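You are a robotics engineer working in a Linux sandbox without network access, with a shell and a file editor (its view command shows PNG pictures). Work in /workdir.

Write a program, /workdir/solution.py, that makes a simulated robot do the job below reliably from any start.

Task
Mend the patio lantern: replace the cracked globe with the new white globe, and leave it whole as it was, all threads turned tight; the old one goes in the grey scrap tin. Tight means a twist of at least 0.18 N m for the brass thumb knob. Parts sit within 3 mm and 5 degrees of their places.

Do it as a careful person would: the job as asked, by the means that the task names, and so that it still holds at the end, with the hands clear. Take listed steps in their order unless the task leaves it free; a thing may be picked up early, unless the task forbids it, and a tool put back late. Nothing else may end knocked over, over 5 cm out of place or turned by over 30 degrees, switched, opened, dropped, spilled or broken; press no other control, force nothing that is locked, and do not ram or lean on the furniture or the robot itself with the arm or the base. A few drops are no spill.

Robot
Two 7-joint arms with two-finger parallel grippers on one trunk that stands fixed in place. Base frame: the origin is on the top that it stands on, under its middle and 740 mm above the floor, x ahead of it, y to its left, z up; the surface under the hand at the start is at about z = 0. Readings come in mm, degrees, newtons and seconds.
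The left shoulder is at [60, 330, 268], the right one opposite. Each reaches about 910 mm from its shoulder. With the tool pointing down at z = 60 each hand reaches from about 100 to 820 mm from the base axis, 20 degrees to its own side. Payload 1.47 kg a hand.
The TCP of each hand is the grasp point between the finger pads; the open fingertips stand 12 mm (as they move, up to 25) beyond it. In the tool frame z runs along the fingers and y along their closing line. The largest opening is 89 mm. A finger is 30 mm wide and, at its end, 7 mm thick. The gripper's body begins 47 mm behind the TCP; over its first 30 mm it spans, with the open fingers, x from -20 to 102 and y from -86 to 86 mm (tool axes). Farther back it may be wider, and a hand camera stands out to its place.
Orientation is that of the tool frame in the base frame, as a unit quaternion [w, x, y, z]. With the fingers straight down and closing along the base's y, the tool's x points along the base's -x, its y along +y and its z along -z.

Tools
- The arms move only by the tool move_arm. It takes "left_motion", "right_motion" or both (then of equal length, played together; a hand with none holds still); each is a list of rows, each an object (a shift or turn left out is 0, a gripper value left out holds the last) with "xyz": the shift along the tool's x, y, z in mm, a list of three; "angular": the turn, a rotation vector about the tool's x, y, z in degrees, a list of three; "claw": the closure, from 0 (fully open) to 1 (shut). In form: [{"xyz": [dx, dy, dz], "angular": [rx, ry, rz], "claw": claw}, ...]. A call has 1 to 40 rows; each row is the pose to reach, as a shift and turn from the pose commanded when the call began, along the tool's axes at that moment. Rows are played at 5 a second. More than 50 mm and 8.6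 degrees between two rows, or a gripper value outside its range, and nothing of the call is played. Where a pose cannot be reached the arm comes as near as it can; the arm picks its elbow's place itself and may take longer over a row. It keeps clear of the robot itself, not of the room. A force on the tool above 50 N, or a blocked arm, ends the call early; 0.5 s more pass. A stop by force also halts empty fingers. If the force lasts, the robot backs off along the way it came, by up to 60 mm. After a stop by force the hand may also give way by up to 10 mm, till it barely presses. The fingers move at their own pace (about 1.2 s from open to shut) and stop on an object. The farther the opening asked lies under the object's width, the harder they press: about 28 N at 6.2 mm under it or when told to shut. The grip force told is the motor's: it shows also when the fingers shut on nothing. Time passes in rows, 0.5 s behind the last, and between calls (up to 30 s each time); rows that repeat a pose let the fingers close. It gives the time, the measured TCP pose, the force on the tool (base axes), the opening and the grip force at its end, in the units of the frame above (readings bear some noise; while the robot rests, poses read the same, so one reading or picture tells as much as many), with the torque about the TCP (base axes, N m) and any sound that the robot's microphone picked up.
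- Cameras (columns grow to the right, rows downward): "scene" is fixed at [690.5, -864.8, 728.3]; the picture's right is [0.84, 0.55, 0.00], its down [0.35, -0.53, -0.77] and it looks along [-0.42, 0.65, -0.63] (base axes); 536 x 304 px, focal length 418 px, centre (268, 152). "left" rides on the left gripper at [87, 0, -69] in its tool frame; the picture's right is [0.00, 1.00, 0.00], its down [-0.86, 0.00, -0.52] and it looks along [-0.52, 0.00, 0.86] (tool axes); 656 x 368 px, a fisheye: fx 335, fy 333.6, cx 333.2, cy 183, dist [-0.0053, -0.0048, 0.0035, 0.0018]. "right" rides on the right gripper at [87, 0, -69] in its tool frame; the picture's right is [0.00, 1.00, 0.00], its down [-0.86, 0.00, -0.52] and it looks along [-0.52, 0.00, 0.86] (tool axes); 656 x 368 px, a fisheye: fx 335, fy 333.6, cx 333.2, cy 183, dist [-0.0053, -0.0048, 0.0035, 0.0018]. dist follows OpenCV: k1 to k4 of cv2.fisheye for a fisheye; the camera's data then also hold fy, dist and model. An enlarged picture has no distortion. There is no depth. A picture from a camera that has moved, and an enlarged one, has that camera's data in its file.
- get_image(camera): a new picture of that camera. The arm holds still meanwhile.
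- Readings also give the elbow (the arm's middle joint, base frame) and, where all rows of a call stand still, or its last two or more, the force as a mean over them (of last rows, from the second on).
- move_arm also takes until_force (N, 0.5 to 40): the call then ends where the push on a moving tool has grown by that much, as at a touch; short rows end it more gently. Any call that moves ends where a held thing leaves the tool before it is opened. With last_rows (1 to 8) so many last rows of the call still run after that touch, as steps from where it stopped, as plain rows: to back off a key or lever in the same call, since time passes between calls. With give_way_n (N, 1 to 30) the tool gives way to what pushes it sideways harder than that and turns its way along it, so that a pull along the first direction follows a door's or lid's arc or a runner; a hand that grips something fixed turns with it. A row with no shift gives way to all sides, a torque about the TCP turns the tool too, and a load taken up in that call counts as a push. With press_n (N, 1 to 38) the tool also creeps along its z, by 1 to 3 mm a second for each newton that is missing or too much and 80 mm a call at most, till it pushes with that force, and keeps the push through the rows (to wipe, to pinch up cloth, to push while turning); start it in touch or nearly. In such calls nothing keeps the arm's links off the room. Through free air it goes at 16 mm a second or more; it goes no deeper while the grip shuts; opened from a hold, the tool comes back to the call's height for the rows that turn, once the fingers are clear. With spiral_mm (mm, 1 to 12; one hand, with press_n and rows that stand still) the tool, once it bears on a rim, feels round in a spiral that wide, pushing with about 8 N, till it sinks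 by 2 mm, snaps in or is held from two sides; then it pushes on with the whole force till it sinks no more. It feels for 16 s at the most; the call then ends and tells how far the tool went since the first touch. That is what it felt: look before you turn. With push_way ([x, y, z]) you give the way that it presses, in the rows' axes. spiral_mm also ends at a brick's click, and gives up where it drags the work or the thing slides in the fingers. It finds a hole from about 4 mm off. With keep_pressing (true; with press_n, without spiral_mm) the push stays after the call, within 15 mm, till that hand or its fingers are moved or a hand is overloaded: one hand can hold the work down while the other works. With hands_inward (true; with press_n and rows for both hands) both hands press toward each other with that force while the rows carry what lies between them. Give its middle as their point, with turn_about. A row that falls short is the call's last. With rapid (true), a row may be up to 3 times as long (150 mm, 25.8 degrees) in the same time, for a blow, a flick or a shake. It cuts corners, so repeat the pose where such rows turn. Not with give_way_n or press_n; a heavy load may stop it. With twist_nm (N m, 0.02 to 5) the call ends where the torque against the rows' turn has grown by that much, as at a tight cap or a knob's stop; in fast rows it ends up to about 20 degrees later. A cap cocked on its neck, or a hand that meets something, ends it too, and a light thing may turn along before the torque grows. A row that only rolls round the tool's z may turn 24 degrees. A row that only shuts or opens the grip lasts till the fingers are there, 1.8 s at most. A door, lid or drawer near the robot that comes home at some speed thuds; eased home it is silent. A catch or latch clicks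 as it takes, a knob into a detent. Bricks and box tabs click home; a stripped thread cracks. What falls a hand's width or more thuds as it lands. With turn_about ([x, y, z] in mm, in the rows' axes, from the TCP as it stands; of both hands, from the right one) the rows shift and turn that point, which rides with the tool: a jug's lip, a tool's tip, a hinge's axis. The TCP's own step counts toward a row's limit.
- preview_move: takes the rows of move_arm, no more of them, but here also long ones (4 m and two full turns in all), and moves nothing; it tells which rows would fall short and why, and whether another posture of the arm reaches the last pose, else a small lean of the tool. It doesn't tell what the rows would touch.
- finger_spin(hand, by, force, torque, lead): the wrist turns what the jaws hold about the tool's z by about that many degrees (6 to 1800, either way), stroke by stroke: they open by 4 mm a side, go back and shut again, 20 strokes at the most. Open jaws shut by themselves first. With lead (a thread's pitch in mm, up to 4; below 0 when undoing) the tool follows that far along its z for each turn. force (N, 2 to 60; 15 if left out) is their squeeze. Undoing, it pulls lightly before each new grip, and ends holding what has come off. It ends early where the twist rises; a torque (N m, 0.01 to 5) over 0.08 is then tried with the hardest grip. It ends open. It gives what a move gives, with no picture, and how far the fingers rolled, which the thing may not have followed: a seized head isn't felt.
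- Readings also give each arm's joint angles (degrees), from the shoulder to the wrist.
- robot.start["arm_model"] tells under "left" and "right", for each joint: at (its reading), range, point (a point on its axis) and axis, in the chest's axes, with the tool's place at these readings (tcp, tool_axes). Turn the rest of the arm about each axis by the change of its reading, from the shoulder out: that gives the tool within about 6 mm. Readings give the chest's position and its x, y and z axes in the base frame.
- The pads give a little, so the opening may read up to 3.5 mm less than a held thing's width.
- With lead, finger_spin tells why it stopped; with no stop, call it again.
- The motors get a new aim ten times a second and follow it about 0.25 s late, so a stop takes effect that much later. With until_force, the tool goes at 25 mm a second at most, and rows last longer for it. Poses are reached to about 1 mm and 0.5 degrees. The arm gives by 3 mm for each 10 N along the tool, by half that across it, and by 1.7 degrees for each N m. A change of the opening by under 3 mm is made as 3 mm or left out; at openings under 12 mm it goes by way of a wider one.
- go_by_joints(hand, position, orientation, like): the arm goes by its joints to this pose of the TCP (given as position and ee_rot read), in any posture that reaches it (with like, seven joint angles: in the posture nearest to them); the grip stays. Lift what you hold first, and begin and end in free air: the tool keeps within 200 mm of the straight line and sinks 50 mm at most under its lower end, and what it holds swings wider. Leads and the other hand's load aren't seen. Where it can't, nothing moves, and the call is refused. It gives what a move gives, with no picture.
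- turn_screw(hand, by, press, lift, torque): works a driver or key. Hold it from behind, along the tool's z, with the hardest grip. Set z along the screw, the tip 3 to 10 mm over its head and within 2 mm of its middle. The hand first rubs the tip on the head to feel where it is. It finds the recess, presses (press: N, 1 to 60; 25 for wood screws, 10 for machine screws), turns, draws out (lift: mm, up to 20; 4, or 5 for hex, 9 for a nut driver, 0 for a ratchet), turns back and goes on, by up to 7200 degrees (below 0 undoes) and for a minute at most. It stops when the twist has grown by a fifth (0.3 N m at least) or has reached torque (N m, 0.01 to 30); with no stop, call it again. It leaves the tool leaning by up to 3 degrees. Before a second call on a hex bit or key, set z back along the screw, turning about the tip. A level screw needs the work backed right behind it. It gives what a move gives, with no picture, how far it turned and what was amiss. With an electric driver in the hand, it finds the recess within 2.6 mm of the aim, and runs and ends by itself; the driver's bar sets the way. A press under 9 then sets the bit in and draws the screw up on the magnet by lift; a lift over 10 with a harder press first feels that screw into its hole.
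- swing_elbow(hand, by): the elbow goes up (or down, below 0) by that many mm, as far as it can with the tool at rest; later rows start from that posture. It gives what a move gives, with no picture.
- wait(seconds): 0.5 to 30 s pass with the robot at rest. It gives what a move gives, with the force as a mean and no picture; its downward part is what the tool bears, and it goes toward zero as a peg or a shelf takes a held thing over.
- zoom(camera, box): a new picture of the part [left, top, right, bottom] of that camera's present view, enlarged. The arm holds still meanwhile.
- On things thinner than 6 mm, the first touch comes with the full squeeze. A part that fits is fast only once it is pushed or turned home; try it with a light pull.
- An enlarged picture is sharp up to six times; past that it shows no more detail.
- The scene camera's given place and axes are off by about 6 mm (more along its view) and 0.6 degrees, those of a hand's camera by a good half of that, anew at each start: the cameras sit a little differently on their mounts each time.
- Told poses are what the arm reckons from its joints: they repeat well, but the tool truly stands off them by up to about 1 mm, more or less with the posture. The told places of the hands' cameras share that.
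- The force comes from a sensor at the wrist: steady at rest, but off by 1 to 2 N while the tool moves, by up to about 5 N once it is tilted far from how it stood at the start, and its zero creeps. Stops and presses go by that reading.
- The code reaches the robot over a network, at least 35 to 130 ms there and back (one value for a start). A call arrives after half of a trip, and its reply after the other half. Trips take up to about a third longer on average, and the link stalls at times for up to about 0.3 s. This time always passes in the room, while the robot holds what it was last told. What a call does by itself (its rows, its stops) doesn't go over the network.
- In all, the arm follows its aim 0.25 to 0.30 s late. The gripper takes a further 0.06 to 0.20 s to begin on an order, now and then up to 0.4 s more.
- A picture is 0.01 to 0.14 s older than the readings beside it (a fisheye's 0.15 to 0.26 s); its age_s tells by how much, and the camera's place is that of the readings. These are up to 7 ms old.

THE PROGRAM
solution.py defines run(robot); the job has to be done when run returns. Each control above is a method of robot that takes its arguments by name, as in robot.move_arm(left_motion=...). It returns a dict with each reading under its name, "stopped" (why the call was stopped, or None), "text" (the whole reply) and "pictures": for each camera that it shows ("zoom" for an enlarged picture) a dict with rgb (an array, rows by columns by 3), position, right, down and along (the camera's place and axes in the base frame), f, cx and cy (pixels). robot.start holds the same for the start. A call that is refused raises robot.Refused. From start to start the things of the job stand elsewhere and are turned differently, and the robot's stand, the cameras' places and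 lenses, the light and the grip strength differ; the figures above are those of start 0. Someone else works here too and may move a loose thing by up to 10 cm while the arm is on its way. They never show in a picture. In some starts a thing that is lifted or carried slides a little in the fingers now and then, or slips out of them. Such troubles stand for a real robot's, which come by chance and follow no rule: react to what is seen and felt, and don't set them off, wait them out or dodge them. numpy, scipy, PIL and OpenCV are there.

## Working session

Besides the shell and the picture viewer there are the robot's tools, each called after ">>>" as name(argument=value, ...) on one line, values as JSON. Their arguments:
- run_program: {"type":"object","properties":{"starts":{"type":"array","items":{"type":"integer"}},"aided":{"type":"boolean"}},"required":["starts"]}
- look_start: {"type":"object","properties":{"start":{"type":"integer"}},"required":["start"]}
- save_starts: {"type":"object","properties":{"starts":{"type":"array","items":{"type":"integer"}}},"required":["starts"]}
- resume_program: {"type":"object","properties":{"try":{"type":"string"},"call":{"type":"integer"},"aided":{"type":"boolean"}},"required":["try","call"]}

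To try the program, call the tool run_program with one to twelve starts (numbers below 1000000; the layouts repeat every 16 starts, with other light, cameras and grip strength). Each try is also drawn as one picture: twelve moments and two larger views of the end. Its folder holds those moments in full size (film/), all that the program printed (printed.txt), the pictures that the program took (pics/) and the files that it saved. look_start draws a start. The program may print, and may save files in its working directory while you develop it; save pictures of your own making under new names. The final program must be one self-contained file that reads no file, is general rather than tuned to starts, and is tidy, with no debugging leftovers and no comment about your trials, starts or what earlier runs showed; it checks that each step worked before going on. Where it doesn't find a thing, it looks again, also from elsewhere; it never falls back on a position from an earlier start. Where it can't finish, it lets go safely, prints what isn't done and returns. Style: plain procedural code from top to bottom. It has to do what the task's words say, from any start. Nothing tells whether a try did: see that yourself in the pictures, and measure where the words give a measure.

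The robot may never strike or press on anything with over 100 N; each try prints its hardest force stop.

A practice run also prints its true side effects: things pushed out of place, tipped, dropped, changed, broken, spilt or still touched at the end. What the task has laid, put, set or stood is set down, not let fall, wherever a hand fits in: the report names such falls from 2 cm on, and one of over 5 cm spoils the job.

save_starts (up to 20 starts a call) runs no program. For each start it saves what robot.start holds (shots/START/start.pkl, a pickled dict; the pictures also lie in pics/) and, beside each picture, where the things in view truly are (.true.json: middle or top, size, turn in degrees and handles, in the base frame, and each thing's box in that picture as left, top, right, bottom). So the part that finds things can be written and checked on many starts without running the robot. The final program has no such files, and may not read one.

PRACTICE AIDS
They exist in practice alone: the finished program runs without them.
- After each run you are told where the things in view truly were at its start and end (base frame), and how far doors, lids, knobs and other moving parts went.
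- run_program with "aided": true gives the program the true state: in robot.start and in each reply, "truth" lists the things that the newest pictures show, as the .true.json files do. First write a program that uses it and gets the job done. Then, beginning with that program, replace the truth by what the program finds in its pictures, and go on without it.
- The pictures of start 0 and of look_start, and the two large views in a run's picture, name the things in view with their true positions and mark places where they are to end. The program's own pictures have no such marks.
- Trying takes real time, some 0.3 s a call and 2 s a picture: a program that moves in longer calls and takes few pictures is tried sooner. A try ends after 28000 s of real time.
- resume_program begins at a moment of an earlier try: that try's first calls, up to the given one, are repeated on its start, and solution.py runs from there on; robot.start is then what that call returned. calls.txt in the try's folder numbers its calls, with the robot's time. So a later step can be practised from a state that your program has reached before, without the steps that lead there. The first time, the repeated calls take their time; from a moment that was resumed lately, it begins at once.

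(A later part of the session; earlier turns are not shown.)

```bash
cd /workdir && cmp solution.py bak/solution_075.py && echo final-in-place; grep -n "open(\|pickle\|TRUTH\|truth" solution.py | head
```

```text
final-in-place
```

View /workdir/runs/075_start9615/film.png

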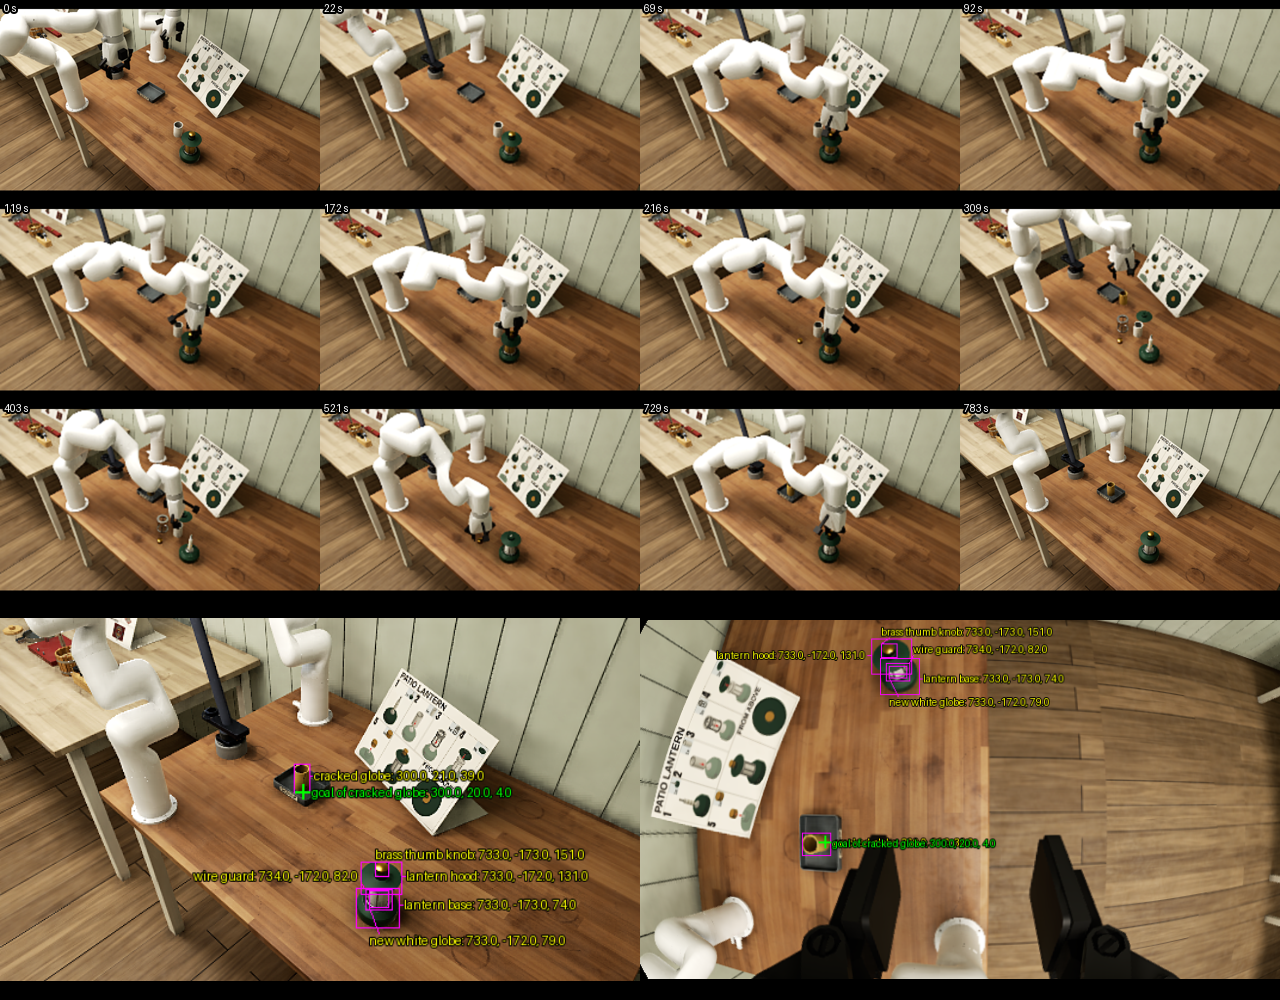

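>>> run_program(starts=[9600,9602,9604,9614])

```text
start 9600: the program ran to its end; ended at 649 s after 381 calls; force stops 0; side effects: none; picture: runs/080_start9600/film.png
truly, at the start (base frame, mm): lantern base middle [411.0, -463.0, 74.0], turned -177.0 degrees; new white globe middle [497.0, -229.0, 35.0], turned -18.0 degrees; wire guard middle [411.0, -463.0, 82.0], turned -177.0 degrees; lantern hood middle [411.0, -463.0, 131.0], turned -177.0 degrees; brass thumb knob middle [411.0, -463.0, 151.0], turned -177.0 degrees; cracked globe middle [411.0, -463.0, 79.0], turned -177.0 degrees; lantern scrap top [226.0, 14.0, 4.0], turned -45.0 degrees; grey scrap tin middle [226.0, 14.0, 15.0], turned -45.0 degrees; lantern leaflet middle [583.0, -19.0, 133.0], turned -31.0 degrees
truly, at the end (base frame, mm): lantern base middle [406.0, -462.0, 74.0], turned -173.0 degrees; new white globe middle [406.0, -462.0, 79.0], turned -47.0 degrees; wire guard middle [406.0, -462.0, 82.0], turned 177.0 degrees; lantern hood middle [407.0, -462.0, 131.0], turned 140.0 degrees; brass thumb knob middle [406.0, -462.0, 151.0], turned -42.0 degrees; cracked globe middle [224.0, 14.0, 39.0], turned -97.0 degrees; lantern scrap top [226.0, 14.0, 4.0], turned -45.0 degrees
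trying again: the guard slipped out
done: the lantern is whole with its new globe, and the cracked one is in the tin

start 9602: the program ran to its end; ended at 596 s after 359 calls; force stops 0; side effects: none; picture: runs/080_start9602/film.png
truly, at the start (base frame, mm): lantern base middle [473.0, 282.0, 74.0], turned 80.0 degrees; new white globe middle [546.0, 124.0, 35.0], turned -10.0 degrees; wire guard middle [473.0, 282.0, 82.0], turned 80.0 degrees; lantern hood middle [473.0, 282.0, 131.0], turned 80.0 degrees; brass thumb knob middle [473.0, 282.0, 151.0], turned 80.0 degrees; cracked globe middle [473.0, 282.0, 79.0], turned 80.0 degrees; lantern scrap top [800.0, -20.0, 4.0], turned 180.0 degrees
truly, at the end (base frame, mm): lantern base middle [465.0, 286.0, 74.0], turned 84.0 degrees; new white globe middle [465.0, 286.0, 79.0], turned 10.0 degrees; wire guard middle [466.0, 285.0, 82.0], turned 84.0 degrees; lantern hood middle [465.0, 286.0, 131.0], turned 118.0 degrees; brass thumb knob middle [465.0, 286.0, 151.0], turned -136.0 degrees; cracked globe middle [800.0, -19.0, 39.0], turned 108.0 degrees; lantern scrap top [800.0, -20.0, 4.0], turned 180.0 degrees
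done: the lantern is whole with its new globe, and the cracked one is in the tin

start 9604: the program ran to its end; ended at 1010 s after 520 calls; force stops 0; side effects: none; picture: runs/080_start9604/film.png
truly, at the start (base frame, mm): lantern base middle [555.0, -119.0, 74.0], turned -107.0 degrees; new white globe middle [662.0, -231.0, 35.0], turned 7.0 degrees; wire guard middle [555.0, -119.0, 82.0], turned -107.0 degrees; lantern hood middle [555.0, -119.0, 131.0], turned -107.0 degrees; brass thumb knob middle [555.0, -119.0, 151.0], turned -107.0 degrees; cracked globe middle [555.0, -119.0, 79.0], turned -107.0 degrees; lantern scrap top [200.0, 20.0, 4.0], turned 0.0 degrees; lantern leaflet middle [360.0, 325.0, 133.0], turned 12.0 degrees; grey scrap tin middle [200.0, 20.0, 15.0], turned 0.0 degrees
truly, at the end (base frame, mm): lantern base middle [556.0, -118.0, 74.0], turned -92.0 degrees; new white globe middle [556.0, -118.0, 79.0], turned -83.0 degrees; wire guard middle [557.0, -117.0, 82.0], turned -95.0 degrees; lantern hood middle [557.0, -118.0, 131.0], turned -57.0 degrees; brass thumb knob middle [556.0, -118.0, 151.0], turned -106.0 degrees; cracked globe middle [198.0, 21.0, 39.0], turned -51.0 degrees; lantern scrap top [200.0, 20.0, 4.0], turned 0.0 degrees
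trying again: the knob slipped out
trying again: the knob slipped out
trying again: the hood slipped out
trying again: the new globe is not where it was
trying again: the guard slipped out
done: the lantern is whole with its new globe, and the cracked one is in the tin

start 9614: the program ran to its end; ended at 568 s after 364 calls; force stops 0; side effects: none; picture: runs/080_start9614/film.png
truly, at the start (base frame, mm): lantern base middle [536.0, 217.0, 74.0], turned 82.0 degrees; new white globe middle [402.0, -103.0, 35.0], turned -41.0 degrees; wire guard middle [536.0, 217.0, 82.0], turned 82.0 degrees; lantern hood middle [536.0, 217.0, 131.0], turned 82.0 degrees; brass thumb knob middle [536.0, 217.0, 151.0], turned 82.0 degrees; cracked globe middle [536.0, 217.0, 79.0], turned 82.0 degrees; lantern scrap top [800.0, -20.0, 4.0], turned 180.0 degrees
truly, at the end (base frame, mm): lantern base middle [533.0, 222.0, 74.0], turned 94.0 degrees; new white globe middle [533.0, 222.0, 79.0], turned 6.0 degrees; wire guard middle [535.0, 222.0, 82.0], turned 95.0 degrees; lantern hood middle [533.0, 221.0, 131.0], turned 100.0 degrees; brass thumb knob middle [533.0, 222.0, 151.0], turned -147.0 degrees; cracked globe middle [802.0, -19.0, 39.0], turned 104.0 degrees; lantern scrap top [800.0, -20.0, 4.0], turned 180.0 degrees
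done: the lantern is whole with its new globe, and the cracked one is in the tin
```

```bash
cd /workdir && cmp solution.py bak/solution_075.py && echo final-in-place
```

```text
final-in-place
```

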